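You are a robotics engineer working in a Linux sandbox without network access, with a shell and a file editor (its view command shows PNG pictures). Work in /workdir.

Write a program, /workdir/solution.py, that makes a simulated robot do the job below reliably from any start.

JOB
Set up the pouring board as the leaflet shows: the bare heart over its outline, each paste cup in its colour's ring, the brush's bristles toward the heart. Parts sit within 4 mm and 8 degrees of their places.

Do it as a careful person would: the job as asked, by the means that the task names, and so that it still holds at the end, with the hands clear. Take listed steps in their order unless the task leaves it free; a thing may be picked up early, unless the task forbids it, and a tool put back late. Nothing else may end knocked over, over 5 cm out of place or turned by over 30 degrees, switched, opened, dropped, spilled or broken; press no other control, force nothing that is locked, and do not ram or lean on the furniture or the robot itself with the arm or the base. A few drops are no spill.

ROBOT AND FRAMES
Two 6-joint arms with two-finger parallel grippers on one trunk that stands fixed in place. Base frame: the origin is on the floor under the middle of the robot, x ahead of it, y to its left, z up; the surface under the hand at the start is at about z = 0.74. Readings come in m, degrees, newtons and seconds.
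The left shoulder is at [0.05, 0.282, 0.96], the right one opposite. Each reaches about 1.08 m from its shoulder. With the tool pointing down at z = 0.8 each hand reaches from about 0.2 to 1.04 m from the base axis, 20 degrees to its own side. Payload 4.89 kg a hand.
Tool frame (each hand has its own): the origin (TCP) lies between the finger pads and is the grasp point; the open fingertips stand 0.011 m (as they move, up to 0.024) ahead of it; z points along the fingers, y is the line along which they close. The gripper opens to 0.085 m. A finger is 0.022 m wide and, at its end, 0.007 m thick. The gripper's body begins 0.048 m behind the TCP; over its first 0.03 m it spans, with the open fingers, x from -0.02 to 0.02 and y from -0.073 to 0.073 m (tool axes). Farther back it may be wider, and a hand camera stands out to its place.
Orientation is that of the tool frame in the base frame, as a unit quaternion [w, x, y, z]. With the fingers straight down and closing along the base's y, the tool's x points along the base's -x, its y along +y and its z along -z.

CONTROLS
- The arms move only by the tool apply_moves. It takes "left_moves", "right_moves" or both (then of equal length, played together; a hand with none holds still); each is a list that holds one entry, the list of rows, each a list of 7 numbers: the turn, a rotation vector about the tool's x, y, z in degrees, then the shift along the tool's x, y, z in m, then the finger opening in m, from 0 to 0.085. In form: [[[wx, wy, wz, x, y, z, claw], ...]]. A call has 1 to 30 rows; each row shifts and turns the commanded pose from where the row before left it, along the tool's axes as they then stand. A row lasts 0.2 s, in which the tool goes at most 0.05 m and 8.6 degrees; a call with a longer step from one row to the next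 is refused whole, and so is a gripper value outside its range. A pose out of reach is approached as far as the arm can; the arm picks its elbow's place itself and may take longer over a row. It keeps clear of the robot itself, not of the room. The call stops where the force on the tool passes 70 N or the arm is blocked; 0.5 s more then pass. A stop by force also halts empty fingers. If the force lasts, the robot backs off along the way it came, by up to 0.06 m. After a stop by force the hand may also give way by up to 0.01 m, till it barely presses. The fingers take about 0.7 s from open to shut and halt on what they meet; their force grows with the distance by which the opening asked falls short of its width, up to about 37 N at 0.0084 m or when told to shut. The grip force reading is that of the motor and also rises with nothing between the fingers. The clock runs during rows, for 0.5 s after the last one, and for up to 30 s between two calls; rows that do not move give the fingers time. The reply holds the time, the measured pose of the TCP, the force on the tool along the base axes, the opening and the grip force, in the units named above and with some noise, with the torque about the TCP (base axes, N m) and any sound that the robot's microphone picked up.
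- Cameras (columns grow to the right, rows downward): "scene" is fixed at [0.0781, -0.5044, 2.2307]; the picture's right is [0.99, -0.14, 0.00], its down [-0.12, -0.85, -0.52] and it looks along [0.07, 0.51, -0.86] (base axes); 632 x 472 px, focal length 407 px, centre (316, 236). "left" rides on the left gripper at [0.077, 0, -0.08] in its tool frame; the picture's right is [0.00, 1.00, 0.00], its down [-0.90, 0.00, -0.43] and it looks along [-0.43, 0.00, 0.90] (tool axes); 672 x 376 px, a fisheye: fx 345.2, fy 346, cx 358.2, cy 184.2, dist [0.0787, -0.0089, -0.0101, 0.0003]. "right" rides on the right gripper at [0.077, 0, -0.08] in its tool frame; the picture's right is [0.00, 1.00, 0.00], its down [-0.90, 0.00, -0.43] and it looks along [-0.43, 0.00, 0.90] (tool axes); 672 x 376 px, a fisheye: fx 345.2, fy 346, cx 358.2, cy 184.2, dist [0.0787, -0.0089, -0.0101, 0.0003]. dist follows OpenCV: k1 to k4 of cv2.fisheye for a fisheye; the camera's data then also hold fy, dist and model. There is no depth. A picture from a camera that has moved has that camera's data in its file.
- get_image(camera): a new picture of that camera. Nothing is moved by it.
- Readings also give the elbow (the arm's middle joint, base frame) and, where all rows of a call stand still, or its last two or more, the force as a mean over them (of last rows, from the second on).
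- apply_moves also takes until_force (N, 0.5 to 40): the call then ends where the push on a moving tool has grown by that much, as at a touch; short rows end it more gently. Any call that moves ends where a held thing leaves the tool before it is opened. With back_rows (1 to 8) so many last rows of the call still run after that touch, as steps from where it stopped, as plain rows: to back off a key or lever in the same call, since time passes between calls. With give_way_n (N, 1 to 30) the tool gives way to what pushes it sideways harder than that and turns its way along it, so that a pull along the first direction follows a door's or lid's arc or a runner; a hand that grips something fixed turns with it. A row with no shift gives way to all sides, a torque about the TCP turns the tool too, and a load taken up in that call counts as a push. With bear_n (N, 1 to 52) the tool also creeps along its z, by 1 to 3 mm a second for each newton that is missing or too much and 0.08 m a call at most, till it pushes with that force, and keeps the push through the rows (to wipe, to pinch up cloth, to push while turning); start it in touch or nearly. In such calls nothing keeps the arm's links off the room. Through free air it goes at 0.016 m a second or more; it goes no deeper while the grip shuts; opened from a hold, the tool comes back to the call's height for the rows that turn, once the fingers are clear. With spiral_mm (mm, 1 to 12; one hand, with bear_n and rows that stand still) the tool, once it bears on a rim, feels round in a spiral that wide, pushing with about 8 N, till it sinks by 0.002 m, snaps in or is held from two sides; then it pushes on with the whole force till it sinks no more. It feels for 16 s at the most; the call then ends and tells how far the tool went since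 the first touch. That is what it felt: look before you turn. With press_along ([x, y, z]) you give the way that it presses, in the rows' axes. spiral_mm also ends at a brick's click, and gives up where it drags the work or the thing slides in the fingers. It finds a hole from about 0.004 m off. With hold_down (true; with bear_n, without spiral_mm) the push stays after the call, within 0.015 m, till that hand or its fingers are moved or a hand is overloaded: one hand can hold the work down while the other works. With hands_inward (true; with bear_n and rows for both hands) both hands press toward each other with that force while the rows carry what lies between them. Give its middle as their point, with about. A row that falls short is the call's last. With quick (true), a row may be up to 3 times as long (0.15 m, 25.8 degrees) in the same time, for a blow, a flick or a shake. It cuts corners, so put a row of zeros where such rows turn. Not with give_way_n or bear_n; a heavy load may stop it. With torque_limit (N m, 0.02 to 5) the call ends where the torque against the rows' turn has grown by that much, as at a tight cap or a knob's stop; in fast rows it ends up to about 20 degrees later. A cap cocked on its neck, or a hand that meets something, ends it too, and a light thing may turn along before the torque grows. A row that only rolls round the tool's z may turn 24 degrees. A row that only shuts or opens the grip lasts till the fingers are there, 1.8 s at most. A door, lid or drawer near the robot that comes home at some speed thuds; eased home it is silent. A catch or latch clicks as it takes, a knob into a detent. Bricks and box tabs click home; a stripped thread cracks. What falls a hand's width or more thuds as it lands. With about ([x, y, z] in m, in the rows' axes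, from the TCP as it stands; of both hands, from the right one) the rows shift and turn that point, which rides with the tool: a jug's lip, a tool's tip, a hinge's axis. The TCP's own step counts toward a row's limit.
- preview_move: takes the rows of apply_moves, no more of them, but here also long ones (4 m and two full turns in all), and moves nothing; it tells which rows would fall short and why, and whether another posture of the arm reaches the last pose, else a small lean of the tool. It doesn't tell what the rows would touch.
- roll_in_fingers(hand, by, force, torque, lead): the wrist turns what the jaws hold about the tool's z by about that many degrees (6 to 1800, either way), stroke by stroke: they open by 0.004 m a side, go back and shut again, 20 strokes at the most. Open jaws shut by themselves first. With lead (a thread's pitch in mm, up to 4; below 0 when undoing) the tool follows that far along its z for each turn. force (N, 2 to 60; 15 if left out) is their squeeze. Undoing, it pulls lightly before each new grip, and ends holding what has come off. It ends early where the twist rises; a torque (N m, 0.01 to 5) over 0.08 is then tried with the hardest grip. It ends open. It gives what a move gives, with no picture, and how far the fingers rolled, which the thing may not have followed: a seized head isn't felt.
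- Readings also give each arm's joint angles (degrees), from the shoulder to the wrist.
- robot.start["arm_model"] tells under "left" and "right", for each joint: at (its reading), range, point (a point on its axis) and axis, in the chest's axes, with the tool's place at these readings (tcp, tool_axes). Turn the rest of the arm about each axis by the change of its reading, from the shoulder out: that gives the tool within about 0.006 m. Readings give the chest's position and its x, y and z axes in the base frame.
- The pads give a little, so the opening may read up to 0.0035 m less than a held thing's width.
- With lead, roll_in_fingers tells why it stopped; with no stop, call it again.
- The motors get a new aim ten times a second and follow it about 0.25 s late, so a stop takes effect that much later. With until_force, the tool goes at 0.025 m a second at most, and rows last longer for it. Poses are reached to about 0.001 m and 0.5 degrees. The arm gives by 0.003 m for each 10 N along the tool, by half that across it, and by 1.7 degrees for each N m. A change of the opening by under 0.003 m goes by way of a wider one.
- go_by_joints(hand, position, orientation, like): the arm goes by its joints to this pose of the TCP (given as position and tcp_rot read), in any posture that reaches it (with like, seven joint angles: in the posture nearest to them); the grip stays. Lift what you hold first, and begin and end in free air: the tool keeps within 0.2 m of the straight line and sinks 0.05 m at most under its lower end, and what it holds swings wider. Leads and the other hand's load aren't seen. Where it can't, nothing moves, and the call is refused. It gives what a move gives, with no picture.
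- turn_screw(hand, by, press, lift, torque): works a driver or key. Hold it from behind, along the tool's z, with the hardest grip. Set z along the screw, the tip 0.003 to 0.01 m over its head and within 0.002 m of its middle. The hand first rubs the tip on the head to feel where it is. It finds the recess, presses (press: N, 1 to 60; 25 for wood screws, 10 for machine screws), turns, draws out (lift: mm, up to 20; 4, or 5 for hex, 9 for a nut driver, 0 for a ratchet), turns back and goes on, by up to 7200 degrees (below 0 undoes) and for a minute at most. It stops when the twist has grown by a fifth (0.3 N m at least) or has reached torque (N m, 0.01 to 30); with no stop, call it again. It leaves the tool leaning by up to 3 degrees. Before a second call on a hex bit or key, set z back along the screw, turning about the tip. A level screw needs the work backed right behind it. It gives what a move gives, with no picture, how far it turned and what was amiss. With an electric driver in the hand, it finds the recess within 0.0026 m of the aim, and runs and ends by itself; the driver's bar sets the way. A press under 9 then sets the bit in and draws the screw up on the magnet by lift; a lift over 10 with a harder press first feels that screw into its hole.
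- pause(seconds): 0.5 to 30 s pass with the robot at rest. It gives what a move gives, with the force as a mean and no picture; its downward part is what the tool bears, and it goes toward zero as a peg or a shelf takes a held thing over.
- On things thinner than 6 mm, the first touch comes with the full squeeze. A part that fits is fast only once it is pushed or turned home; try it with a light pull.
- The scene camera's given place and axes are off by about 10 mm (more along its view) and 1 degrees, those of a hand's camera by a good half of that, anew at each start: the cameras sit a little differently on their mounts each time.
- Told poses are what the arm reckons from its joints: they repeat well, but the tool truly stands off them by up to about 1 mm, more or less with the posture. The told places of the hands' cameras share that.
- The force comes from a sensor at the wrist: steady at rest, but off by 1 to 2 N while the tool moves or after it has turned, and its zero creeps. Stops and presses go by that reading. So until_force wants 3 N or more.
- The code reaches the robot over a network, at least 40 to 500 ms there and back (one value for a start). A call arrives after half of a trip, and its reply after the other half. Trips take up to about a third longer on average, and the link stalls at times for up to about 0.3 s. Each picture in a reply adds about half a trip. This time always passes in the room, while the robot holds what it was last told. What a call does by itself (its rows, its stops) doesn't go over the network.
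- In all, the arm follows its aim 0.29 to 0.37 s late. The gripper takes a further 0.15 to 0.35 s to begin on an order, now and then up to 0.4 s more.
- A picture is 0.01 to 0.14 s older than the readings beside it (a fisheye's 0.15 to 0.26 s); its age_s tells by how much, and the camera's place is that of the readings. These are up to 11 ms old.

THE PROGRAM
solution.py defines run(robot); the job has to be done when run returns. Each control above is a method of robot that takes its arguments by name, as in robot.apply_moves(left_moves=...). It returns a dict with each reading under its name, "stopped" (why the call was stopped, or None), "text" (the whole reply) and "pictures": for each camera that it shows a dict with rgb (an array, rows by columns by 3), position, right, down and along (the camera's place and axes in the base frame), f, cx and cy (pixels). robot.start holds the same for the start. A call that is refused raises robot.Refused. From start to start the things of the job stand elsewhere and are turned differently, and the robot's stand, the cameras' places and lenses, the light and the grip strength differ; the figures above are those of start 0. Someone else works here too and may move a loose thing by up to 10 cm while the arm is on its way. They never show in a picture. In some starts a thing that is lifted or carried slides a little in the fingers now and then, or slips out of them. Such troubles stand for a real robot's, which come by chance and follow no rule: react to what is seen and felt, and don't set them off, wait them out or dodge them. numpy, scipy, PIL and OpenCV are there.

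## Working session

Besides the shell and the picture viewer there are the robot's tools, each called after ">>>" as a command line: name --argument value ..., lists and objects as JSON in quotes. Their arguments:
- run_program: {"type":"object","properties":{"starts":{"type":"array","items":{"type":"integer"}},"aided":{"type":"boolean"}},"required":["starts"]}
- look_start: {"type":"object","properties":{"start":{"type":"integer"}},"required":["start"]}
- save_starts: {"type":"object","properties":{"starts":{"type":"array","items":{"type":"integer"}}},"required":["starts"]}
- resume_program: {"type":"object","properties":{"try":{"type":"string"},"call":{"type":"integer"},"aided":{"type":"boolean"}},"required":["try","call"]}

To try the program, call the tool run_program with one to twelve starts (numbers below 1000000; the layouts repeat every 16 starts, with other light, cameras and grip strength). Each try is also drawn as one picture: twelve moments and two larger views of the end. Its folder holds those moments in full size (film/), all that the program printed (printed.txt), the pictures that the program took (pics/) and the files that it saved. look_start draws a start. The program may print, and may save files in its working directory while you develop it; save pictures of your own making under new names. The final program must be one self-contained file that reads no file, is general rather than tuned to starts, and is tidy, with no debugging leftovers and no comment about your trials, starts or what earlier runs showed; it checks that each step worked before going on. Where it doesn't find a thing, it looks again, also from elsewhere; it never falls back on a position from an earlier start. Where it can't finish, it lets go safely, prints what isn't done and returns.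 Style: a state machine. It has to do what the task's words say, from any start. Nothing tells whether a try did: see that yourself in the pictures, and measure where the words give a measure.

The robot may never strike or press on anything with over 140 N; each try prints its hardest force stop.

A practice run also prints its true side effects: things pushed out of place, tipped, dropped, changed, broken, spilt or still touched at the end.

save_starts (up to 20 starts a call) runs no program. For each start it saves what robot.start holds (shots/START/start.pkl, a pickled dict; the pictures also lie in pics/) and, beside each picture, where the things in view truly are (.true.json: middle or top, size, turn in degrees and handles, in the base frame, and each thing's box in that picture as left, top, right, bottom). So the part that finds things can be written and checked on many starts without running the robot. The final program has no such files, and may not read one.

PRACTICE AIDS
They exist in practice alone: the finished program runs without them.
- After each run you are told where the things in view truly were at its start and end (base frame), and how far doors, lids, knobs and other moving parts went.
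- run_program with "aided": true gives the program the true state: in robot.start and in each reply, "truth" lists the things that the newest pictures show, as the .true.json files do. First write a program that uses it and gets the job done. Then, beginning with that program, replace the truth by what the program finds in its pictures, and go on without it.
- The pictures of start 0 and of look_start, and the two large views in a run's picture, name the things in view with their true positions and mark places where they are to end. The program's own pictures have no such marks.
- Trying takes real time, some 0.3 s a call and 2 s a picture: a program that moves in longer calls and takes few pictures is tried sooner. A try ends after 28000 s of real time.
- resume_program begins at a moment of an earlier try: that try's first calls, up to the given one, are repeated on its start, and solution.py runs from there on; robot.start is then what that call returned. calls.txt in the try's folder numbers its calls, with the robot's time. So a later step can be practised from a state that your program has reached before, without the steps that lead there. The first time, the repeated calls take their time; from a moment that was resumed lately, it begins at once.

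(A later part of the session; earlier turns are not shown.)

>>> run_program --starts '[170,171,172,173,174,175,176,177,178,179,180,181]' --aided false

```text
start 170: the program ran to its end; ended at 633 s after 329 calls; force stops 0; side effects: none; picture: runs/034_start170/film.png
truly, at the start (base frame, m): pouring board middle [0.725, 0.06, 0.761], turned -90.0 degrees; small riser cup middle [0.533, -0.028, 0.76], turned -155.0 degrees; small riser cup middle [0.559, -0.195, 0.76], turned -102.0 degrees; small riser cup middle [0.677, -0.278, 0.76], turned 79.0 degrees; small riser cup middle [1.019, -0.28, 0.76], turned 141.0 degrees; bare plywood heart middle [0.827, 0.386, 0.775], turned -71.0 degrees; red paste cup middle [0.796, -0.174, 0.768], turned 51.0 degrees; gold paste cup middle [0.582, -0.338, 0.768], turned -74.0 degrees; silver paste cup middle [0.69, -0.163, 0.768], turned 121.0 degrees; alcohol dropper middle [0.759, -0.269, 0.789], turned 5.0 degrees; dabbing brush middle [0.597, 0.39, 0.768], turned -85.0 degrees; upright stir stick middle [0.637, 0.309, 0.809], turned -85.0 degrees; purple heart paperweight middle [0.623, -0.505, 0.748], turned -80.0 degrees; pendant box middle [0.745, -0.505, 0.748], turned -97.0 degrees; pink mailer left inner wall middle [0.645, -0.599, 0.741], turned to -0.0 degrees (shut 90.0, open 0.0); brush holder middle [0.612, 0.371, 0.76], turned -85.0 degrees
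truly, at the end (base frame, m): pouring board middle [0.725, 0.06, 0.761], turned -90.0 degrees; small riser cup middle [0.696, 0.104, 0.774], turned -140.0 degrees; small riser cup middle [0.761, 0.092, 0.774], turned -73.0 degrees; small riser cup middle [0.696, 0.166, 0.774], turned 107.0 degrees; bare plywood heart middle [0.712, 0.135, 0.797], turned -91.0 degrees; red paste cup middle [0.801, -0.001, 0.782], turned 67.0 degrees; gold paste cup middle [0.8, -0.071, 0.782], turned -59.0 degrees; silver paste cup middle [0.728, -0.002, 0.782], turned 137.0 degrees; alcohol dropper middle [0.728, -0.072, 0.803], turned 19.0 degrees; dabbing brush middle [0.628, -0.01, 0.77], turned -90.0 degrees; upright stir stick middle [0.67, -0.074, 0.811], turned -90.0 degrees; purple heart paperweight middle [0.623, -0.505, 0.748], turned -80.0 degrees; pink mailer left front ear middle [0.566, -0.673, 0.741], turned to -0.0 degrees (shut 90.0, open 0.0); pink mailer left inner wall middle [0.645, -0.599, 0.741], turned to -0.0 degrees (shut 90.0, open 0.0); brush holder middle [0.612, 0.371, 0.76], turned -85.0 degrees; puzzle piece middle [0.625, 0.665, 0.752], turned -71.0 degrees
truly, parts that move: pink mailer left inner wall turns from 90 (shut) to 0 (open) degrees: -0 at the start, -0 to -0 on the way, -0 at the end; pink mailer left front ear turns from 90 (shut) to 0 (open) degrees: -0 at the start, -0 to -0 on the way, -0 at the end; pink mailer left wall top turns from 90 (shut) to 0 (open) degrees: -0 at the start, -0 to -0 on the way, -0 at the end; pink mailer left outer wall turns from 90 (shut) to 0 (open) degrees: -0 at the start, -0 to -0 on the way, -0 at the end; pink mailer front wall turns from 90 (shut) to 0 (open) degrees: 0 at the start, 0 to 0 on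 the way, 0 at the end
The pouring board is set up.

start 171: the program ran to its end; ended at 699 s after 342 calls; force stops 0; side effects: none; picture: runs/034_start171/film.png
truly, at the start (base frame, m): pouring board middle [0.705, 0.163, 0.761], turned -178.0 degrees; small riser cup middle [0.581, -0.02, 0.76], turned 1.0 degrees; small riser cup middle [0.612, -0.2, 0.76], turned 113.0 degrees; small riser cup middle [0.76, -0.173, 0.76], turned -106.0 degrees; small riser cup middle [0.86, -0.049, 0.76], turned 124.0 degrees; bare plywood heart middle [0.81, 0.404, 0.775], turned -82.0 degrees; red paste cup middle [0.855, -0.27, 0.768], turned 135.0 degrees; gold paste cup middle [0.771, -0.043, 0.768], turned -62.0 degrees; silver paste cup middle [0.95, -0.232, 0.768], turned 175.0 degrees; alcohol dropper middle [0.678, -0.053, 0.789], turned 20.0 degrees; dabbing brush middle [0.629, 0.403, 0.768], turned -81.0 degrees; upright stir stick middle [0.674, 0.325, 0.809], turned -81.0 degrees; brush holder middle [0.645, 0.386, 0.76], turned -81.0 degrees; purple heart paperweight middle [0.673, -0.455, 0.748], turned -80.0 degrees; pendant box middle [0.795, -0.455, 0.748], turned -97.0 degrees; pink mailer left inner wall middle [0.695, -0.549, 0.741], turned to -0.0 degrees (shut 90.0, open 0.0)
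truly, at the end (base frame, m): pouring board middle [0.705, 0.163, 0.761], turned -178.0 degrees; small riser cup middle [0.738, 0.129, 0.774], turned 18.0 degrees; small riser cup middle [0.749, 0.196, 0.774], turned -90.0 degrees; small riser cup middle [0.826, 0.131, 0.774], turned 142.0 degrees; bare plywood heart middle [0.78, 0.18, 0.797], turned -178.0 degrees; red paste cup middle [0.645, 0.086, 0.782], turned 167.0 degrees; gold paste cup middle [0.576, 0.084, 0.782], turned -45.0 degrees; silver paste cup middle [0.642, 0.158, 0.782], turned -153.0 degrees; alcohol dropper middle [0.573, 0.156, 0.803], turned 36.0 degrees; dabbing brush middle [0.634, 0.259, 0.77], turned -178.0 degrees; upright stir stick middle [0.57, 0.214, 0.811], turned -178.0 degrees; pink mailer left front ear middle [0.616, -0.623, 0.741], turned to -0.0 degrees (shut 90.0, open 0.0); purple heart paperweight middle [0.673, -0.455, 0.748], turned -80.0 degrees; brush holder middle [0.645, 0.386, 0.76], turned -81.0 degrees; pink mailer left inner wall middle [0.695, -0.549, 0.741], turned to -0.0 degrees (shut 90.0, open 0.0); pink mailer left wall top middle [0.695, -0.58, 0.741], turned to -0.0 degrees (shut 90.0, open 0.0)
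truly, parts that move: pink mailer left inner wall turns from 90 (shut) to 0 (open) degrees: -0 at the start, -0 to -0 on the way, -0 at the end; pink mailer left front ear turns from 90 (shut) to 0 (open) degrees: -0 at the start, -0 to -0 on the way, -0 at the end; pink mailer left wall top turns from 90 (shut) to 0 (open) degrees: -0 at the start, -0 to -0 on the way, -0 at the end; pink mailer front wall turns from 90 (shut) to 0 (open) degrees: 0 at the start, 0 to 0 on the way, 0 at the end
APPROACH: the riser cup 3 is not where it was
The pouring board is set up.

start 172: the program ran to its end; ended at 838 s after 333 calls; force stops 0; side effects: none; picture: runs/034_start172/film.png
truly, at the start (base frame, m): pouring board middle [0.648, 0.15, 0.761], turned 15.0 degrees; small riser cup middle [0.926, 0.015, 0.76], turned -19.0 degrees; small riser cup middle [0.896, -0.099, 0.76], turned -154.0 degrees; small riser cup middle [0.89, 0.292, 0.76], turned 101.0 degrees; small riser cup middle [0.903, 0.193, 0.76], turned -64.0 degrees; bare plywood heart middle [0.853, 0.431, 0.775], turned -92.0 degrees; red paste cup middle [0.895, -0.206, 0.768], turned 108.0 degrees; gold paste cup middle [0.737, -0.06, 0.768], turned -179.0 degrees; silver paste cup middle [0.719, -0.199, 0.768], turned -55.0 degrees; alcohol dropper middle [1.051, -0.173, 0.789], turned -22.0 degrees; dabbing brush middle [0.614, 0.437, 0.768], turned -121.0 degrees; upright stir stick middle [0.598, 0.349, 0.809], turned -121.0 degrees; purple heart paperweight middle [0.723, -0.405, 0.748], turned -80.0 degrees; pendant box middle [0.845, -0.405, 0.748], turned -97.0 degrees; brush holder middle [0.614, 0.414, 0.76], turned -121.0 degrees; pink mailer left inner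 wall middle [0.745, -0.499, 0.741], turned to -0.0 degrees (shut 90.0, open 0.0)
truly, at the end (base frame, m): pouring board middle [0.648, 0.15, 0.761], turned 15.0 degrees; small riser cup middle [0.613, 0.11, 0.774], turned -19.0 degrees; small riser cup middle [0.524, 0.154, 0.774], turned -123.0 degrees; small riser cup middle [0.555, 0.092, 0.774], turned 72.0 degrees; small riser cup middle [0.609, 0.177, 0.774], turned -63.0 degrees; bare plywood heart middle [0.579, 0.119, 0.797], turned 15.0 degrees; red paste cup middle [0.687, 0.239, 0.782], turned 138.0 degrees; gold paste cup middle [0.755, 0.257, 0.782], turned -148.0 degrees; silver paste cup middle [0.707, 0.17, 0.782], turned -24.0 degrees; alcohol dropper middle [0.775, 0.188, 0.803], turned 8.0 degrees; dabbing brush middle [0.741, 0.074, 0.77], turned 15.0 degrees; upright stir stick middle [0.792, 0.133, 0.811], turned -164.0 degrees; brush holder middle [0.614, 0.414, 0.76], turned -121.0 degrees; pink mailer left front ear middle [0.666, -0.573, 0.741], turned to -0.0 degrees (shut 90.0, open 0.0); pink mailer front wall middle [0.665, -0.68, 0.741], turned to 0.0 degrees (shut 90.0, open 0.0)
truly, parts that move: pink mailer left inner wall turns from 90 (shut) to 0 (open) degrees: -0 at the start, -0 to -0 on the way, -0 at the end; pink mailer left front ear turns from 90 (shut) to 0 (open) degrees: -0 at the start, -0 to -0 on the way, -0 at the end; pink mailer front wall turns from 90 (shut) to 0 (open) degrees: 0 at the start, 0 to 0 on the way, 0 at the end; pink mailer left outer wall turns from 90 (shut) to 0 (open) degrees: -0 at the start, -0 to -0 on the way, -0 at the end; pink mailer left back ear turns from 90 (shut) to 0 (open) degrees: 0 at the start, 0 to 0 on the way,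 0 at the end; pink mailer left wall top turns from 90 (shut) to 0 (open) degrees: -0 at the start, -0 to -0 on the way, -0 at the end; pink mailer left lid wing turns from 90 (shut) to 0 (open) degrees: 0 at the start, 0 to 0 on the way, 0 at the end
The pouring board is set up.

start 173: the program ran to its end; ended at 1399 s after 523 calls; force stops 0; side effects: none; picture: runs/034_start173/film.png
truly, at the start (base frame, m): pouring board middle [0.742, 0.108, 0.761], turned -92.0 degrees; small riser cup middle [0.487, 0.117, 0.76], turned -80.0 degrees; small riser cup middle [0.63, -0.191, 0.76], turned -10.0 degrees; small riser cup middle [0.938, -0.215, 0.76], turned 6.0 degrees; small riser cup middle [0.751, -0.138, 0.76], turned 82.0 degrees; bare plywood heart middle [0.785, 0.393, 0.775], turned -91.0 degrees; red paste cup middle [0.764, -0.233, 0.768], turned 111.0 degrees; gold paste cup middle [0.571, -0.111, 0.768], turned 101.0 degrees; silver paste cup middle [0.624, -0.287, 0.768], turned 9.0 degrees; alcohol dropper middle [0.455, -0.156, 0.789], turned -101.0 degrees; dabbing brush middle [0.529, 0.43, 0.768], turned -91.0 degrees; upright stir stick middle [0.559, 0.345, 0.809], turned -91.0 degrees; board rest middle [0.79, 0.393, 0.756], turned -99.0 degrees; brush holder middle [0.541, 0.41, 0.76], turned -91.0 degrees; pouring leaflet middle [0.987, 0.121, 0.873], turned -92.0 degrees; purple heart paperweight middle [0.623, -0.455, 0.748], turned -80.0 degrees
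truly, at the end (base frame, m): pouring board middle [0.739, 0.108, 0.761], turned -93.0 degrees; small riser cup middle [0.711, 0.153, 0.774], turned -97.0 degrees; small riser cup middle [0.715, 0.214, 0.774], turned 15.0 degrees; small riser cup middle [0.783, 0.225, 0.774], turned 32.0 degrees; small riser cup middle [0.777, 0.136, 0.774], turned 92.0 degrees; bare plywood heart middle [0.73, 0.183, 0.797], turned -93.0 degrees; red paste cup middle [0.811, 0.043, 0.782], turned 124.0 degrees; gold paste cup middle [0.806, -0.029, 0.782], turned 114.0 degrees; silver paste cup middle [0.74, 0.047, 0.782], turned 54.0 degrees; alcohol dropper middle [0.735, -0.024, 0.803], turned -89.0 degrees; dabbing brush middle [0.638, 0.043, 0.77], turned -93.0 degrees; upright stir stick middle [0.678, -0.023, 0.811], turned -93.0 degrees; brush holder middle [0.543, 0.41, 0.76], turned -91.0 degrees; pink mailer left front ear middle [0.566, -0.623, 0.741], turned to -0.0 degrees (shut 90.0, open 0.0); purple heart paperweight middle [0.623, -0.455, 0.748], turned -80.0 degrees; pink mailer left inner wall middle [0.645, -0.549, 0.741], turned to -0.0 degrees (shut 90.0, open 0.0)
truly, parts that move: pink mailer left front ear turns from 90 (shut) to 0 (open) degrees: -0 at the start, -0 to -0 on the way, -0 at the end; pink mailer left inner wall turns from 90 (shut) to 0 (open) degrees: -0 at the start, -0 to -0 on the way, -0 at the end; pink mailer left wall top turns from 90 (shut) to 0 (open) degrees: -0 at the start, -0 to -0 on the way, -0 at the end; pink mailer left outer wall turns from 90 (shut) to 0 (open) degrees: -0 at the start, -0 to -0 on the way, -0 at the end; pink mailer left back ear turns from 90 (shut) to 0 (open) degrees: 0 at the start, 0 to 0 on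 the way, 0 at the end
CARRY: the right arm stopped in row 11 (right hand): the held thing left the tool; the commanded pose is now the measured one
AIM: the silver paste cup cannot be set down as it is held
CARRY: the left arm stopped in row 12 (left hand): the held thing left the tool; the commanded pose is now the measured one
The pouring board is set up.

start 174: the program ran to its end; ended at 676 s after 330 calls; force stops 0; side effects: none; picture: runs/034_start174/film.png
truly, at the start (base frame, m): pouring board middle [0.582, 0.098, 0.761], turned -4.0 degrees; small riser cup middle [0.659, -0.35, 0.76], turned -178.0 degrees; small riser cup middle [0.705, -0.242, 0.76], turned -6.0 degrees; small riser cup middle [0.474, -0.304, 0.76], turned 23.0 degrees; small riser cup middle [0.813, -0.277, 0.76], turned 79.0 degrees; bare plywood heart middle [0.714, 0.354, 0.775], turned -84.0 degrees; red paste cup middle [0.577, -0.129, 0.768], turned -20.0 degrees; gold paste cup middle [0.47, -0.212, 0.768], turned -11.0 degrees; silver paste cup middle [0.733, -0.325, 0.768], turned -85.0 degrees; alcohol dropper middle [0.768, -0.204, 0.789], turned 178.0 degrees; dabbing brush middle [0.473, 0.375, 0.768], turned -87.0 degrees; upright stir stick middle [0.509, 0.292, 0.809], turned -87.0 degrees; pendant box middle [0.695, -0.505, 0.748], turned -97.0 degrees; purple heart paperweight middle [0.573, -0.505, 0.748], turned -80.0 degrees; pink mailer left inner wall middle [0.595, -0.599, 0.741], turned to -0.0 degrees (shut 90.0, open 0.0); board rest middle [0.719, 0.354, 0.756], turned -92.0 degrees
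truly, at the end (base frame, m): pouring board middle [0.582, 0.098, 0.761], turned -4.0 degrees; small riser cup middle [0.466, 0.144, 0.774], turned -137.0 degrees; small riser cup middle [0.536, 0.072, 0.774], turned 20.0 degrees; small riser cup middle [0.473, 0.075, 0.774], turned 66.0 degrees; small riser cup middle [0.553, 0.137, 0.774], turned 121.0 degrees; bare plywood heart middle [0.506, 0.089, 0.797], turned -4.0 degrees; red paste cup middle [0.649, 0.17, 0.782], turned 7.0 degrees; gold paste cup middle [0.719, 0.165, 0.782], turned 31.0 degrees; silver paste cup middle [0.644, 0.098, 0.782], turned -59.0 degrees; alcohol dropper middle [0.714, 0.093, 0.803], turned -156.0 degrees; dabbing brush middle [0.644, -0.004, 0.77], turned -3.0 degrees; upright stir stick middle [0.712, 0.035, 0.811], turned 176.0 degrees; purple heart paperweight middle [0.573, -0.505, 0.748], turned -80.0 degrees; brush holder middle [0.486, 0.355, 0.76], turned -87.0 degrees; pink mailer left front ear middle [0.516, -0.673, 0.741], turned to -0.0 degrees (shut 90.0, open 0.0); pink mailer left inner wall middle [0.595, -0.599, 0.741], turned to -0.0 degrees (shut 90.0, open 0.0)
truly, parts that move: pink mailer left inner wall turns from 90 (shut) to 0 (open) degrees: -0 at the start, -0 to -0 on the way, -0 at the end; pink mailer left front ear turns from 90 (shut) to 0 (open) degrees: -0 at the start, -0 to -0 on the way, -0 at the end; pink mailer left outer wall turns from 90 (shut) to 0 (open) degrees: -0 at the start, -0 to -0 on the way, -0 at the end; pink mailer left lid wing turns from 90 (shut) to 0 (open) degrees: 0 at the start, 0 to 0 on the way, 0 at the end; pink mailer left wall top turns from 90 (shut) to 0 (open) degrees: -0 at the start, -0 to -0 on the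 way, -0 at the end
The pouring board is set up.

start 175: the program ran to its end; ended at 751 s after 365 calls; force stops 0; side effects: none; picture: runs/034_start175/film.png
truly, at the start (base frame, m): pouring board middle [0.849, 0.114, 0.761], turned -91.0 degrees; small riser cup middle [0.6, -0.044, 0.76], turned -11.0 degrees; small riser cup middle [0.912, -0.231, 0.76], turned -43.0 degrees; small riser cup middle [0.655, -0.23, 0.76], turned 167.0 degrees; small riser cup middle [0.958, -0.145, 0.76], turned 113.0 degrees; bare plywood heart middle [0.879, 0.418, 0.775], turned -81.0 degrees; red paste cup middle [1.083, -0.195, 0.768], turned 119.0 degrees; gold paste cup middle [0.768, -0.156, 0.768], turned 154.0 degrees; silver paste cup middle [0.856, -0.139, 0.768], turned 108.0 degrees; alcohol dropper middle [0.753, -0.231, 0.789], turned -66.0 degrees; dabbing brush middle [0.606, 0.316, 0.768], turned -72.0 degrees; upright stir stick middle [0.663, 0.246, 0.809], turned -72.0 degrees; purple heart paperweight middle [0.723, -0.455, 0.748], turned -80.0 degrees; brush holder middle [0.624, 0.301, 0.76], turned -72.0 degrees; pink mailer left inner wall middle [0.745, -0.549, 0.741], turned to -0.0 degrees (shut 90.0, open 0.0); pink mailer left front ear middle [0.666, -0.623, 0.741], turned to -0.0 degrees (shut 90.0, open 0.0)
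truly, at the end (base frame, m): pouring board middle [0.849, 0.114, 0.761], turned -91.0 degrees; small riser cup middle [0.819, 0.157, 0.774], turned 3.0 degrees; small riser cup middle [0.821, 0.222, 0.774], turned -14.0 degrees; small riser cup middle [0.887, 0.146, 0.774], turned 127.0 degrees; bare plywood heart middle [0.836, 0.19, 0.797], turned -91.0 degrees; red paste cup middle [0.923, 0.051, 0.782], turned 179.0 degrees; gold paste cup middle [0.922, -0.02, 0.782], turned 153.0 degrees; silver paste cup middle [0.852, 0.051, 0.782], turned 123.0 degrees; alcohol dropper middle [0.85, -0.018, 0.803], turned -52.0 degrees; dabbing brush middle [0.749, 0.045, 0.77], turned -90.0 degrees; upright stir stick middle [0.792, -0.019, 0.811], turned -91.0 degrees; pink mailer left front ear middle [0.666, -0.623, 0.741], turned to -0.0 degrees (shut 90.0, open 0.0)
truly, parts that move: pink mailer left inner wall turns from 90 (shut) to 0 (open) degrees: -0 at the start, -0 to -0 on the way, -0 at the end; pink mailer left front ear turns from 90 (shut) to 0 (open) degrees: -0 at the start, -0 to -0 on the way, -0 at the end; pink mailer left wall top turns from 90 (shut) to 0 (open) degrees: -0 at the start, -0 to -0 on the way, -0 at the end; pink mailer left outer wall turns from 90 (shut) to 0 (open) degrees: -0 at the start, -0 to -0 on the way, -0 at the end
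The pouring board is set up.

start 176: the program ran to its end; ended at 694 s after 347 calls; force stops 0; side effects: none; picture: runs/034_start176/film.png
truly, at the start (base frame, m): pouring board middle [0.618, 0.189, 0.761], turned 170.0 degrees; small riser cup middle [0.731, -0.075, 0.76], turned 154.0 degrees; small riser cup middle [0.674, -0.172, 0.76], turned -7.0 degrees; small riser cup middle [0.435, -0.028, 0.76], turned 86.0 degrees; small riser cup middle [0.865, -0.105, 0.76], turned -49.0 degrees; bare plywood heart middle [0.77, 0.491, 0.775], turned -90.0 degrees; red paste cup middle [0.845, -0.227, 0.768], turned 6.0 degrees; gold paste cup middle [0.465, -0.223, 0.768], turned -94.0 degrees; silver paste cup middle [0.601, -0.165, 0.768], turned 91.0 degrees; alcohol dropper middle [0.774, -0.221, 0.789], turned 43.0 degrees; dabbing brush middle [0.573, 0.488, 0.768], turned -69.0 degrees; upright stir stick middle [0.632, 0.421, 0.809], turned -69.0 degrees; brush holder middle [0.592, 0.474, 0.76], turned -69.0 degrees; board rest middle [0.775, 0.491, 0.756], turned -98.0 degrees; purple heart paperweight middle [0.623, -0.405, 0.748], turned -80.0 degrees; pouring leaflet middle [0.971, 0.197, 0.873], turned -88.0 degrees
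truly, at the end (base frame, m): pouring board middle [0.618, 0.189, 0.761], turned 170.0 degrees; small riser cup middle [0.73, 0.132, 0.774], turned 159.0 degrees; small riser cup middle [0.666, 0.211, 0.774], turned 12.0 degrees; small riser cup middle [0.643, 0.148, 0.774], turned 90.0 degrees; bare plywood heart middle [0.695, 0.189, 0.797], turned 170.0 degrees; red paste cup middle [0.544, 0.125, 0.782], turned 42.0 degrees; gold paste cup middle [0.476, 0.138, 0.782], turned -58.0 degrees; silver paste cup middle [0.558, 0.196, 0.782], turned 126.0 degrees; alcohol dropper middle [0.487, 0.209, 0.803], turned 78.0 degrees; dabbing brush middle [0.568, 0.297, 0.77], turned 170.0 degrees; upright stir stick middle [0.497, 0.266, 0.811], turned -10.0 degrees; pink mailer left front ear middle [0.566, -0.573, 0.741], turned to -0.0 degrees (shut 90.0, open 0.0); brush holder middle [0.593, 0.475, 0.76], turned -70.0 degrees; pink mailer front wall middle [0.565, -0.68, 0.741], turned to 0.0 degrees (shut 90.0, open 0.0); pink mailer left wall top middle [0.645, -0.53, 0.741], turned to -0.0 degrees (shut 90.0, open 0.0); pink mailer left inner wall middle [0.645, -0.499, 0.741], turned to -0.0 degrees (shut 90.0, open 0.0)
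truly, parts that move: pink mailer left front ear turns from 90 (shut) to 0 (open) degrees: -0 at the start, -0 to -0 on the way, -0 at the end; pink mailer front wall turns from 90 (shut) to 0 (open) degrees: 0 at the start, 0 to 0 on the way, 0 at the end; pink mailer left wall top turns from 90 (shut) to 0 (open) degrees: -0 at the start, -0 to -0 on the way, -0 at the end; pink mailer left inner wall turns from 90 (shut) to 0 (open) degrees: -0 at the start, -0 to -0 on the way, -0 at the end; pink mailer left lid wing turns from 90 (shut) to 0 (open) degrees: 0 at the start, 0 to 0 on the way, 0 at the end
APPROACH: the riser cup 4 is not where it was
The pouring board is set up.

start 177: the program ran to its end; ended at 674 s after 349 calls; force stops 0; side effects: none; picture: runs/034_start177/film.png
truly, at the start (base frame, m): pouring board middle [0.775, 0.11, 0.761], turned -90.0 degrees; small riser cup middle [0.558, 0.041, 0.76], turned -86.0 degrees; small riser cup middle [0.619, -0.219, 0.76], turned -65.0 degrees; small riser cup middle [0.862, -0.254, 0.76], turned -49.0 degrees; small riser cup middle [0.668, -0.107, 0.76], turned -81.0 degrees; bare plywood heart middle [0.814, 0.426, 0.775], turned -88.0 degrees; red paste cup middle [0.538, -0.189, 0.768], turned -180.0 degrees; gold paste cup middle [0.732, -0.273, 0.768], turned 87.0 degrees; silver paste cup middle [0.802, -0.159, 0.768], turned 78.0 degrees; alcohol dropper middle [1.013, -0.27, 0.789], turned 156.0 degrees; dabbing brush middle [0.537, 0.3, 0.768], turned -56.0 degrees; upright stir stick middle [0.61, 0.247, 0.809], turned -56.0 degrees; brush holder middle [0.559, 0.29, 0.76], turned -56.0 degrees; purple heart paperweight middle [0.673, -0.455, 0.748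], turned -80.0 degrees; pendant box middle [0.795, -0.455, 0.748], turned -97.0 degrees; pink mailer left inner wall middle [0.695, -0.549, 0.741], turned to -0.0 degrees (shut 90.0, open 0.0)
truly, at the end (base frame, m): pouring board middle [0.775, 0.11, 0.761], turned -90.0 degrees; small riser cup middle [0.745, 0.155, 0.774], turned -68.0 degrees; small riser cup middle [0.745, 0.216, 0.774], turned -35.0 degrees; small riser cup middle [0.813, 0.141, 0.774], turned -55.0 degrees; bare plywood heart middle [0.762, 0.184, 0.797], turned -89.0 degrees; red paste cup middle [0.85, 0.049, 0.782], turned -150.0 degrees; gold paste cup middle [0.851, -0.021, 0.782], turned 103.0 degrees; silver paste cup middle [0.777, 0.048, 0.782], turned 89.0 degrees; alcohol dropper middle [0.779, -0.022, 0.803], turned -174.0 degrees; dabbing brush middle [0.676, 0.04, 0.77], turned -90.0 degrees; upright stir stick middle [0.721, -0.024, 0.811], turned -90.0 degrees; pink mailer left front ear middle [0.616, -0.623, 0.741], turned to -0.0 degrees (shut 90.0, open 0.0); purple heart paperweight middle [0.673, -0.455, 0.748], turned -80.0 degrees; brush holder middle [0.561, 0.291, 0.76], turned -57.0 degrees; pink mailer left inner wall middle [0.695, -0.549, 0.741], turned to -0.0 degrees (shut 90.0, open 0.0); pink mailer left wall top middle [0.695, -0.58, 0.741], turned to -0.0 degrees (shut 90.0, open 0.0)
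truly, parts that move: pink mailer left inner wall turns from 90 (shut) to 0 (open) degrees: -0 at the start, -0 to -0 on the way, -0 at the end; pink mailer left front ear turns from 90 (shut) to 0 (open) degrees: -0 at the start, -0 to -0 on the way, -0 at the end; pink mailer left wall top turns from 90 (shut) to 0 (open) degrees: -0 at the start, -0 to -0 on the way, -0 at the end; pink mailer left lid wing turns from 90 (shut) to 0 (open) degrees: 0 at the start, 0 to 0 on the way, 0 at the end
APPROACH: the riser cup 2 is not where it was
The pouring board is set up.

start 178: the program ran to its end; ended at 732 s after 373 calls; force stops 0; side effects: none; picture: runs/034_start178/film.png
truly, at the start (base frame, m): pouring board middle [0.719, 0.214, 0.761], turned -88.0 degrees; small riser cup middle [0.553, 0.234, 0.76], turned 100.0 degrees; small riser cup middle [0.543, 0.142, 0.76], turned 24.0 degrees; small riser cup middle [0.676, -0.031, 0.76], turned 175.0 degrees; small riser cup middle [0.616, -0.164, 0.76], turned -24.0 degrees; bare plywood heart middle [0.797, 0.527, 0.775], turned -109.0 degrees; red paste cup middle [0.463, -0.165, 0.768], turned 127.0 degrees; gold paste cup middle [0.539, -0.048, 0.768], turned 15.0 degrees; silver paste cup middle [0.957, -0.149, 0.768], turned -123.0 degrees; alcohol dropper middle [0.788, -0.104, 0.789], turned 177.0 degrees; dabbing brush middle [0.509, 0.46, 0.768], turned -95.0 degrees; upright stir stick middle [0.532, 0.374, 0.809], turned -95.0 degrees; brush holder middle [0.519, 0.439, 0.76], turned -95.0 degrees; purple heart paperweight middle [0.623, -0.355, 0.748], turned -80.0 degrees; board rest middle [0.801, 0.525, 0.756], turned -117.0 degrees; pendant box middle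 [0.745, -0.355, 0.748], turned -97.0 degrees
truly, at the end (base frame, m): pouring board middle [0.72, 0.214, 0.761], turned -88.0 degrees; small riser cup middle [0.687, 0.257, 0.774], turned 102.0 degrees; small riser cup middle [0.686, 0.319, 0.774], turned 42.0 degrees; small riser cup middle [0.755, 0.247, 0.774], turned -168.0 degrees; small riser cup middle [0.752, 0.334, 0.774], turned 24.0 degrees; bare plywood heart middle [0.702, 0.288, 0.797], turned -88.0 degrees; red paste cup middle [0.796, 0.156, 0.782], turned 158.0 degrees; gold paste cup middle [0.799, 0.085, 0.782], turned 31.0 degrees; silver paste cup middle [0.725, 0.152, 0.782], turned -92.0 degrees; alcohol dropper middle [0.727, 0.083, 0.803], turned -166.0 degrees; dabbing brush middle [0.624, 0.142, 0.77], turned -88.0 degrees; upright stir stick middle [0.669, 0.079, 0.811], turned -88.0 degrees; brush holder middle [0.522, 0.439, 0.76], turned -96.0 degrees; pink mailer left front ear middle [0.566, -0.523, 0.741], turned to -0.0 degrees (shut 90.0, open 0.0); pink mailer front wall middle [0.565, -0.63, 0.741], turned to 0.0 degrees (shut 90.0, open 0.0); pink mailer left outer wall middle [0.645, -0.513, 0.741], turned to -0.0 degrees (shut 90.0, open 0.0)
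truly, parts that move: pink mailer left front ear turns from 90 (shut) to 0 (open) degrees: -0 at the start, -0 to -0 on the way, -0 at the end; pink mailer front wall turns from 90 (shut) to 0 (open) degrees: 0 at the start, 0 to 0 on the way, 0 at the end; pink mailer left outer wall turns from 90 (shut) to 0 (open) degrees: -0 at the start, -0 to -0 on the way, -0 at the end; pink mailer left wall top turns from 90 (shut) to 0 (open) degrees: -0 at the start, -0 to -0 on the way, -0 at the end; pink mailer left inner wall turns from 90 (shut) to 0 (open) degrees: -0 at the start, -0 to -0 on the way, -0 at the end
The pouring board is set up.

start 179: the program ran to its end; ended at 770 s after 369 calls; force stops 0; side effects: none; picture: runs/034_start179/film.png
truly, at the start (base frame, m): pouring board middle [0.46, 0.214, 0.761], turned 164.0 degrees; small riser cup middle [0.512, -0.172, 0.76], turned 77.0 degrees; small riser cup middle [0.5, -0.017, 0.76], turned -79.0 degrees; small riser cup middle [0.903, -0.066, 0.76], turned 113.0 degrees; small riser cup middle [0.791, -0.059, 0.76], turned -142.0 degrees; bare plywood heart middle [0.664, 0.535, 0.775], turned -87.0 degrees; red paste cup middle [0.652, -0.016, 0.768], turned -108.0 degrees; gold paste cup middle [0.599, -0.119, 0.768], turned -167.0 degrees; silver paste cup middle [0.759, -0.148, 0.768], turned -69.0 degrees; alcohol dropper middle [0.683, -0.178, 0.789], turned -167.0 degrees; dabbing brush middle [0.506, 0.509, 0.768], turned -98.0 degrees; upright stir stick middle [0.525, 0.421, 0.809], turned -98.0 degrees; brush holder middle [0.516, 0.487, 0.76], turned -98.0 degrees; purple heart paperweight middle [0.523, -0.355, 0.748], turned -80.0 degrees; board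 rest middle [0.669, 0.536, 0.756], turned -95.0 degrees; pouring leaflet middle [0.882, 0.217, 0.873], turned -93.0 degrees
truly, at the end (base frame, m): pouring board middle [0.46, 0.214, 0.761], turned 164.0 degrees; small riser cup middle [0.481, 0.171, 0.774], turned 90.0 degrees; small riser cup middle [0.564, 0.147, 0.774], turned -65.0 degrees; small riser cup middle [0.51, 0.231, 0.774], turned 83.0 degrees; bare plywood heart middle [0.536, 0.207, 0.797], turned 164.0 degrees; red paste cup middle [0.38, 0.159, 0.782], turned -78.0 degrees; gold paste cup middle [0.313, 0.179, 0.782], turned -110.0 degrees; silver paste cup middle [0.4, 0.229, 0.782], turned -25.0 degrees; alcohol dropper middle [0.333, 0.248, 0.803], turned -138.0 degrees; dabbing brush middle [0.42, 0.329, 0.77], turned 164.0 degrees; upright stir stick middle [0.346, 0.304, 0.811], turned 164.0 degrees; pink mailer left front ear middle [0.466, -0.523, 0.741], turned to -0.0 degrees (shut 90.0, open 0.0); brush holder middle [0.516, 0.487, 0.76], turned -99.0 degrees; pink mailer front wall middle [0.465, -0.63, 0.741], turned to 0.0 degrees (shut 90.0, open 0.0); pink mailer left outer wall middle [0.545, -0.513, 0.741], turned to -0.0 degrees (shut 90.0, open 0.0); pink mailer left wall top middle [0.545, -0.48, 0.741], turned to -0.0 degrees (shut 90.0, open 0.0)
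truly, parts that move: pink mailer left front ear turns from 90 (shut) to 0 (open) degrees: -0 at the start, -0 to -0 on the way, -0 at the end; pink mailer front wall turns from 90 (shut) to 0 (open) degrees: 0 at the start, 0 to 0 on the way, 0 at the end; pink mailer left outer wall turns from 90 (shut) to 0 (open) degrees: -0 at the start, -0 to -0 on the way, -0 at the end; pink mailer left wall top turns from 90 (shut) to 0 (open) degrees: -0 at the start, -0 to -0 on the way, -0 at the end; pink mailer left inner wall turns from 90 (shut) to 0 (open) degrees: -0 at the start, -0 to -0 on the way, -0 at the end
CARRY: the gold paste cup has slipped out of the fingers
The pouring board is set up.

start 180: the program ran to its end; ended at 789 s after 388 calls; force stops 0; side effects: none; picture: runs/034_start180/film.png
truly, at the start (base frame, m): pouring board middle [0.797, 0.061, 0.761], turned -87.0 degrees; small riser cup middle [0.623, -0.316, 0.76], turned 54.0 degrees; small riser cup middle [0.505, -0.125, 0.76], turned 128.0 degrees; small riser cup middle [1.059, -0.3, 0.76], turned -29.0 degrees; small riser cup middle [0.838, -0.242, 0.76], turned -105.0 degrees; bare plywood heart middle [0.823, 0.366, 0.775], turned -81.0 degrees; red paste cup middle [0.708, -0.2, 0.768], turned 176.0 degrees; gold paste cup middle [0.582, -0.034, 0.768], turned 143.0 degrees; silver paste cup middle [0.603, 0.154, 0.768], turned -67.0 degrees; alcohol dropper middle [0.705, -0.274, 0.789], turned 86.0 degrees; dabbing brush middle [0.535, 0.343, 0.768], turned -65.0 degrees; upright stir stick middle [0.6, 0.28, 0.809], turned -65.0 degrees; brush holder middle [0.555, 0.33, 0.76], turned -65.0 degrees; board rest middle [0.828, 0.367, 0.756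], turned -89.0 degrees; purple heart paperweight middle [0.673, -0.505, 0.748], turned -80.0 degrees; pouring leaflet middle [1.039, 0.06, 0.873], turned -90.0 degrees
truly, at the end (base frame, m): pouring board middle [0.797, 0.061, 0.761], turned -87.0 degrees; small riser cup middle [0.761, 0.167, 0.774], turned 133.0 degrees; small riser cup middle [0.766, 0.103, 0.774], turned 147.0 degrees; small riser cup middle [0.828, 0.182, 0.774], turned 25.0 degrees; small riser cup middle [0.833, 0.096, 0.774], turned -88.0 degrees; bare plywood heart middle [0.779, 0.136, 0.797], turned -87.0 degrees; red paste cup middle [0.877, 0.003, 0.782], turned -166.0 degrees; gold paste cup middle [0.88, -0.067, 0.782], turned 131.0 degrees; silver paste cup middle [0.804, -0.001, 0.782], turned -79.0 degrees; alcohol dropper middle [0.807, -0.072, 0.803], turned 104.0 degrees; dabbing brush middle [0.703, -0.015, 0.77], turned -87.0 degrees; upright stir stick middle [0.75, -0.077, 0.811], turned -87.0 degrees; brush holder middle [0.555, 0.33, 0.76], turned -64.0 degrees; pink mailer left front ear middle [0.616, -0.673, 0.741], turned to -0.0 degrees (shut 90.0, open 0.0); purple heart paperweight middle [0.673, -0.505, 0.748], turned -80.0 degrees; pink mailer left inner wall middle [0.695, -0.599, 0.741], turned to -0.0 degrees (shut 90.0, open 0.0)
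truly, parts that move: pink mailer left front ear turns from 90 (shut) to 0 (open) degrees: -0 at the start, -0 to -0 on the way, -0 at the end; pink mailer left inner wall turns from 90 (shut) to 0 (open) degrees: -0 at the start, -0 to -0 on the way, -0 at the end; pink mailer left wall top turns from 90 (shut) to 0 (open) degrees: -0 at the start, -0 to -0 on the way, -0 at the end; pink mailer left lid wing turns from 90 (shut) to 0 (open) degrees: 0 at the start, 0 to 0 on the way, 0 at the end; pink mailer left outer wall turns from 90 (shut) to 0 (open) degrees: -0 at the start, -0 to -0 on the way, -0 at the end
CARRY: the right arm stopped in row 13 (right hand): the held thing left the tool; the commanded pose is now the measured one
The pouring board is set up.

start 181: the program ran to its end; ended at 802 s after 347 calls; force stops 0; side effects: none; picture: runs/034_start181/film.png
truly, at the start (base frame, m): pouring board middle [0.641, 0.212, 0.761], turned -93.0 degrees; small riser cup middle [0.452, 0.303, 0.76], turned 11.0 degrees; small riser cup middle [0.378, -0.05, 0.76], turned -131.0 degrees; small riser cup middle [0.886, -0.069, 0.76], turned 27.0 degrees; small riser cup middle [0.772, -0.192, 0.76], turned -154.0 degrees; bare plywood heart middle [0.664, 0.503, 0.775], turned -87.0 degrees; red paste cup middle [0.753, -0.071, 0.768], turned 45.0 degrees; gold paste cup middle [0.512, -0.106, 0.768], turned -120.0 degrees; silver paste cup middle [0.41, 0.097, 0.768], turned -50.0 degrees; alcohol dropper middle [0.906, -0.15, 0.789], turned -28.0 degrees; dabbing brush middle [0.513, 0.518, 0.768], turned -88.0 degrees; upright stir stick middle [0.547, 0.435, 0.809], turned -88.0 degrees; pouring leaflet middle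 [0.886, 0.224, 0.873], turned -92.0 degrees; purple heart paperweight middle [0.523, -0.355, 0.748], turned -80.0 degrees; board rest middle [0.669, 0.503, 0.756], turned -95.0 degrees; pendant box middle [0.645, -0.355, 0.748], turned -97.0 degrees
truly, at the end (base frame, m): pouring board middle [0.641, 0.212, 0.761], turned -93.0 degrees; small riser cup middle [0.617, 0.319, 0.774], turned 9.0 degrees; small riser cup middle [0.613, 0.258, 0.774], turned -59.0 degrees; small riser cup middle [0.684, 0.329, 0.774], turned -111.0 degrees; bare plywood heart middle [0.633, 0.289, 0.797], turned -93.0 degrees; red paste cup middle [0.713, 0.147, 0.782], turned 57.0 degrees; gold paste cup middle [0.71, 0.076, 0.782], turned -93.0 degrees; silver paste cup middle [0.642, 0.149, 0.782], turned -38.0 degrees; alcohol dropper middle [0.638, 0.08, 0.803], turned -31.0 degrees; dabbing brush middle [0.54, 0.147, 0.77], turned -93.0 degrees; upright stir stick middle [0.58, 0.081, 0.811], turned -93.0 degrees; pink mailer left front ear middle [0.466, -0.523, 0.741], turned to -0.0 degrees (shut 90.0, open 0.0); brush holder middle [0.526, 0.498, 0.76], turned -89.0 degrees; pink mailer front wall middle [0.465, -0.63, 0.741], turned to 0.0 degrees (shut 90.0, open 0.0); pink mailer left outer wall middle [0.545, -0.513, 0.741], turned to -0.0 degrees (shut 90.0, open 0.0); pink mailer left wall top middle [0.545, -0.48, 0.741], turned to -0.0 degrees (shut 90.0, open 0.0)
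truly, parts that move: pink mailer left front ear turns from 90 (shut) to 0 (open) degrees: -0 at the start, -0 to -0 on the way, -0 at the end; pink mailer front wall turns from 90 (shut) to 0 (open) degrees: 0 at the start, 0 to 0 on the way, 0 at the end; pink mailer left outer wall turns from 90 (shut) to 0 (open) degrees: -0 at the start, -0 to -0 on the way, -0 at the end; pink mailer left wall top turns from 90 (shut) to 0 (open) degrees: -0 at the start, -0 to -0 on the way, -0 at the end; pink mailer left inner wall turns from 90 (shut) to 0 (open) degrees: -0 at the start, -0 to -0 on the way, -0 at the end
APPROACH: the riser cup 3 is not where it was
The pouring board is set up.
```

```bash
cd /workdir; md5sum solution.py /tmp/solution_034.py; cd dev; cat end.py; python end.py <<'E'
170|725 60 -90|696 104 761 92 696 166|712 135 -91|801 -1|800 -71|728 -2|728 -72|628 -10 -90|670 -74 -90
171|705 163 -178|738 129 749 196 826 131|780 180 -178|645 86|576 84|642 158|573 156|634 259 -178|570 214 -178
172|648 150 15.5|613 110 524 154 555 92 609 177|579 119 15|687 239|755 257|707 170|775 188|741 74 15|792 133 -164
173|739 108 -93|711 153 715 214 783 225 777 136|730 183 -93|811 43|806 -29|740 47|735 -24|638 43 -93|678 -23 -93
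174|582 98 -3.5|466 144 536 72 473 75 553 137|506 89 -4|649 170|719 165|644 98|714 93|644 -4 -3|712 35 176
175|849 114 -90.7|819 157 821 222 887 146|836 190 -91|923 51|922 -20|852 51|850 -18|749 45 -90|792 -19 -91
176|618 189 170|730 132 666 211 643 148|695 189 170|544 125|476 138|558 196|487 209|568 297 170|497 266 -10
177|775 110 -90|745 155 745 216 813 141|762 184 -89|850 49|851 -21|777 48|779 -22|676 40 -90|721 -24 -90
178|720 214 -88|687 257 686 319 755 247 752 334|702 288 -88|796 156|799 85|725 152|727 83|624 142 -88|669 79 -88
179|460 214 164|481 171 564 147 510 231|536 207 164|380 159|313 179|400 229|333 248|420 329 164|346 304 164
180|797 61 -86.9|761 167 766 103 828 182 833 96|779 136 -87|877 3|880 -67|804 -1|807 -72|703 -15 -87|750 -77 -87
181|641 212 -93|617 319 613 258 684 329|633 289 -93|713 147|710 76|642 149|638 80|540 147 -93|580 81 -93
E
```

```text
392e5d40fb0701c06e053617f066c683  solution.py
392e5d40fb0701c06e053617f066c683  /tmp/solution_034.py
# rows: start | board x y yaw | risers | heart x y yaw | red | gold | silver | dropper | brush x y yaw | stick x y yaw   (mm)
import sys,numpy as np
D=[(-106,-30),(-44,-30),(-119,37),(-31,37)]
G=dict(heart=(-75,-13),red=(62,75),gold=(132,75),silver=(62,3),dropper=(132,3),brush=(70,-98),stick=(132,-55))
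for l in sys.stdin:
    if not l.strip(): continue
    s,b,r,*o=[np.array(x.split(),float) for x in l.split('|')];a=np.radians(b[2]);R=np.array([[np.cos(a),np.sin(a)],[-np.sin(a),np.cos(a)]])
    loc=lambda p:R@(p[:2]-b[:2]);E=[min(np.linalg.norm(loc(p)-d) for d in D) for p in r.reshape(-1,2)];t=f"{s[0]:.0f} risers "+' '.join(f'{e:.1f}' for e in E).ljust(15);Y=[]
    for (k,g),p in zip(G.items(),o):
        e=np.linalg.norm(loc(p)-g);E.append(e);t+=f' | {k} {e:.1f}'
        if len(p)>2: m=180 if k=='stick' else 360;y=(p[2]-b[2]+m/2)%m-m/2;Y.append(abs(y));t+=f'/{y:.0f}°'
    print(t,'| worst',f'{max(E):.1f}',max(Y),'OK' if max(E)<4 and max(Y)<8 else 'BAD')
170 risers 1.0 1.4 1.0     | heart 0.0/-1° | red 1.4 | gold 1.0 | silver 0.0 | dropper 0.0 | brush 1.0/0° | stick 2.0/0° | worst 2.0 1.0 OK
171 risers 2.0 1.8 1.1     | heart 1.5/0° | red 0.7 | gold 0.6 | silver 1.2 | dropper 0.6 | brush 2.4/0° | stick 1.3/0° | worst 2.4 0.0 OK
172 risers 0.9 0.6 1.4 0.8 | heart 1.6/-0° | red 0.7 | gold 0.6 | silver 0.5 | dropper 0.6 | brush 0.7/-0° | stick 2.2/0° | worst 2.2 0.5 OK
173 risers 0.6 1.5 0.8 1.2 | heart 0.6/0° | red 0.9 | gold 1.6 | silver 1.6 | dropper 0.1 | brush 0.6/0° | stick 2.2/0° | worst 2.2 0.0 OK
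174 risers 1.9 1.3 1.4 0.4 | heart 0.7/-0° | red 1.1 | gold 0.7 | silver 0.8 | dropper 0.1 | brush 1.9/0° | stick 1.6/-0° | worst 1.9 0.5 OK
175 risers 1.5 1.8 1.6     | heart 1.2/-0° | red 0.3 | gold 1.2 | silver 1.2 | dropper 0.4 | brush 1.2/1° | stick 1.7/-0° | worst 1.8 0.6999999999999886 OK
176 risers 1.2 0.5 1.2     | heart 0.9/0° | red 0.9 | gold 1.0 | silver 1.8 | dropper 0.5 | brush 2.0/0° | stick 0.6/0° | worst 2.0 0.0 OK
177 risers 1.0 0.0 1.0     | heart 1.0/1° | red 1.0 | gold 1.4 | silver 1.0 | dropper 1.0 | brush 1.0/0° | stick 2.2/0° | worst 2.2 1.0 OK
178 risers 1.5 0.3 1.2 0.9 | heart 2.4/0° | red 1.7 | gold 0.6 | silver 0.2 | dropper 1.0 | brush 1.5/0° | stick 1.3/0° | worst 2.4 0.0 OK
179 risers 1.8 1.4 0.6     | heart 1.2/0° | red 0.3 | gold 0.9 | silver 0.9 | dropper 0.9 | brush 1.5/0° | stick 2.4/0° | worst 2.4 0.0 OK
180 risers 1.8 1.4 0.5 2.2 | heart 1.3/-0° | red 1.8 | gold 1.0 | silver 0.7 | dropper 1.4 | brush 0.8/-0° | stick 3.3/-0° | worst 3.3 0.09999999999999432 OK
181 risers 0.6 0.6 0.2     | heart 1.8/0° | red 0.9 | gold 1.0 | silver 1.6 | dropper 0.9 | brush 0.6/0° | stick 2.2/0° | worst 2.2 0.0 OK
```

```bash
cd /workdir/dev; cat last.py; python last.py '034*'; ls -la /workdir/v/a.png
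```

```text
from rl import *
import os
ims=[];lab=[]
for d in sorted(glob.glob('/workdir/runs/'+sys.argv[1])):
    P=sorted(p for p in glob.glob(d+'/pics/*.png') if 'scene' not in p);ims.append(cv2.imread(P[-1])[::-1,::-1]);lab.append(d[-3:])
sheet(ims,3,0.75,labels=lab)
-rw-r--r-- 1 agent agent 2480828 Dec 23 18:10 /workdir/v/a.png
```

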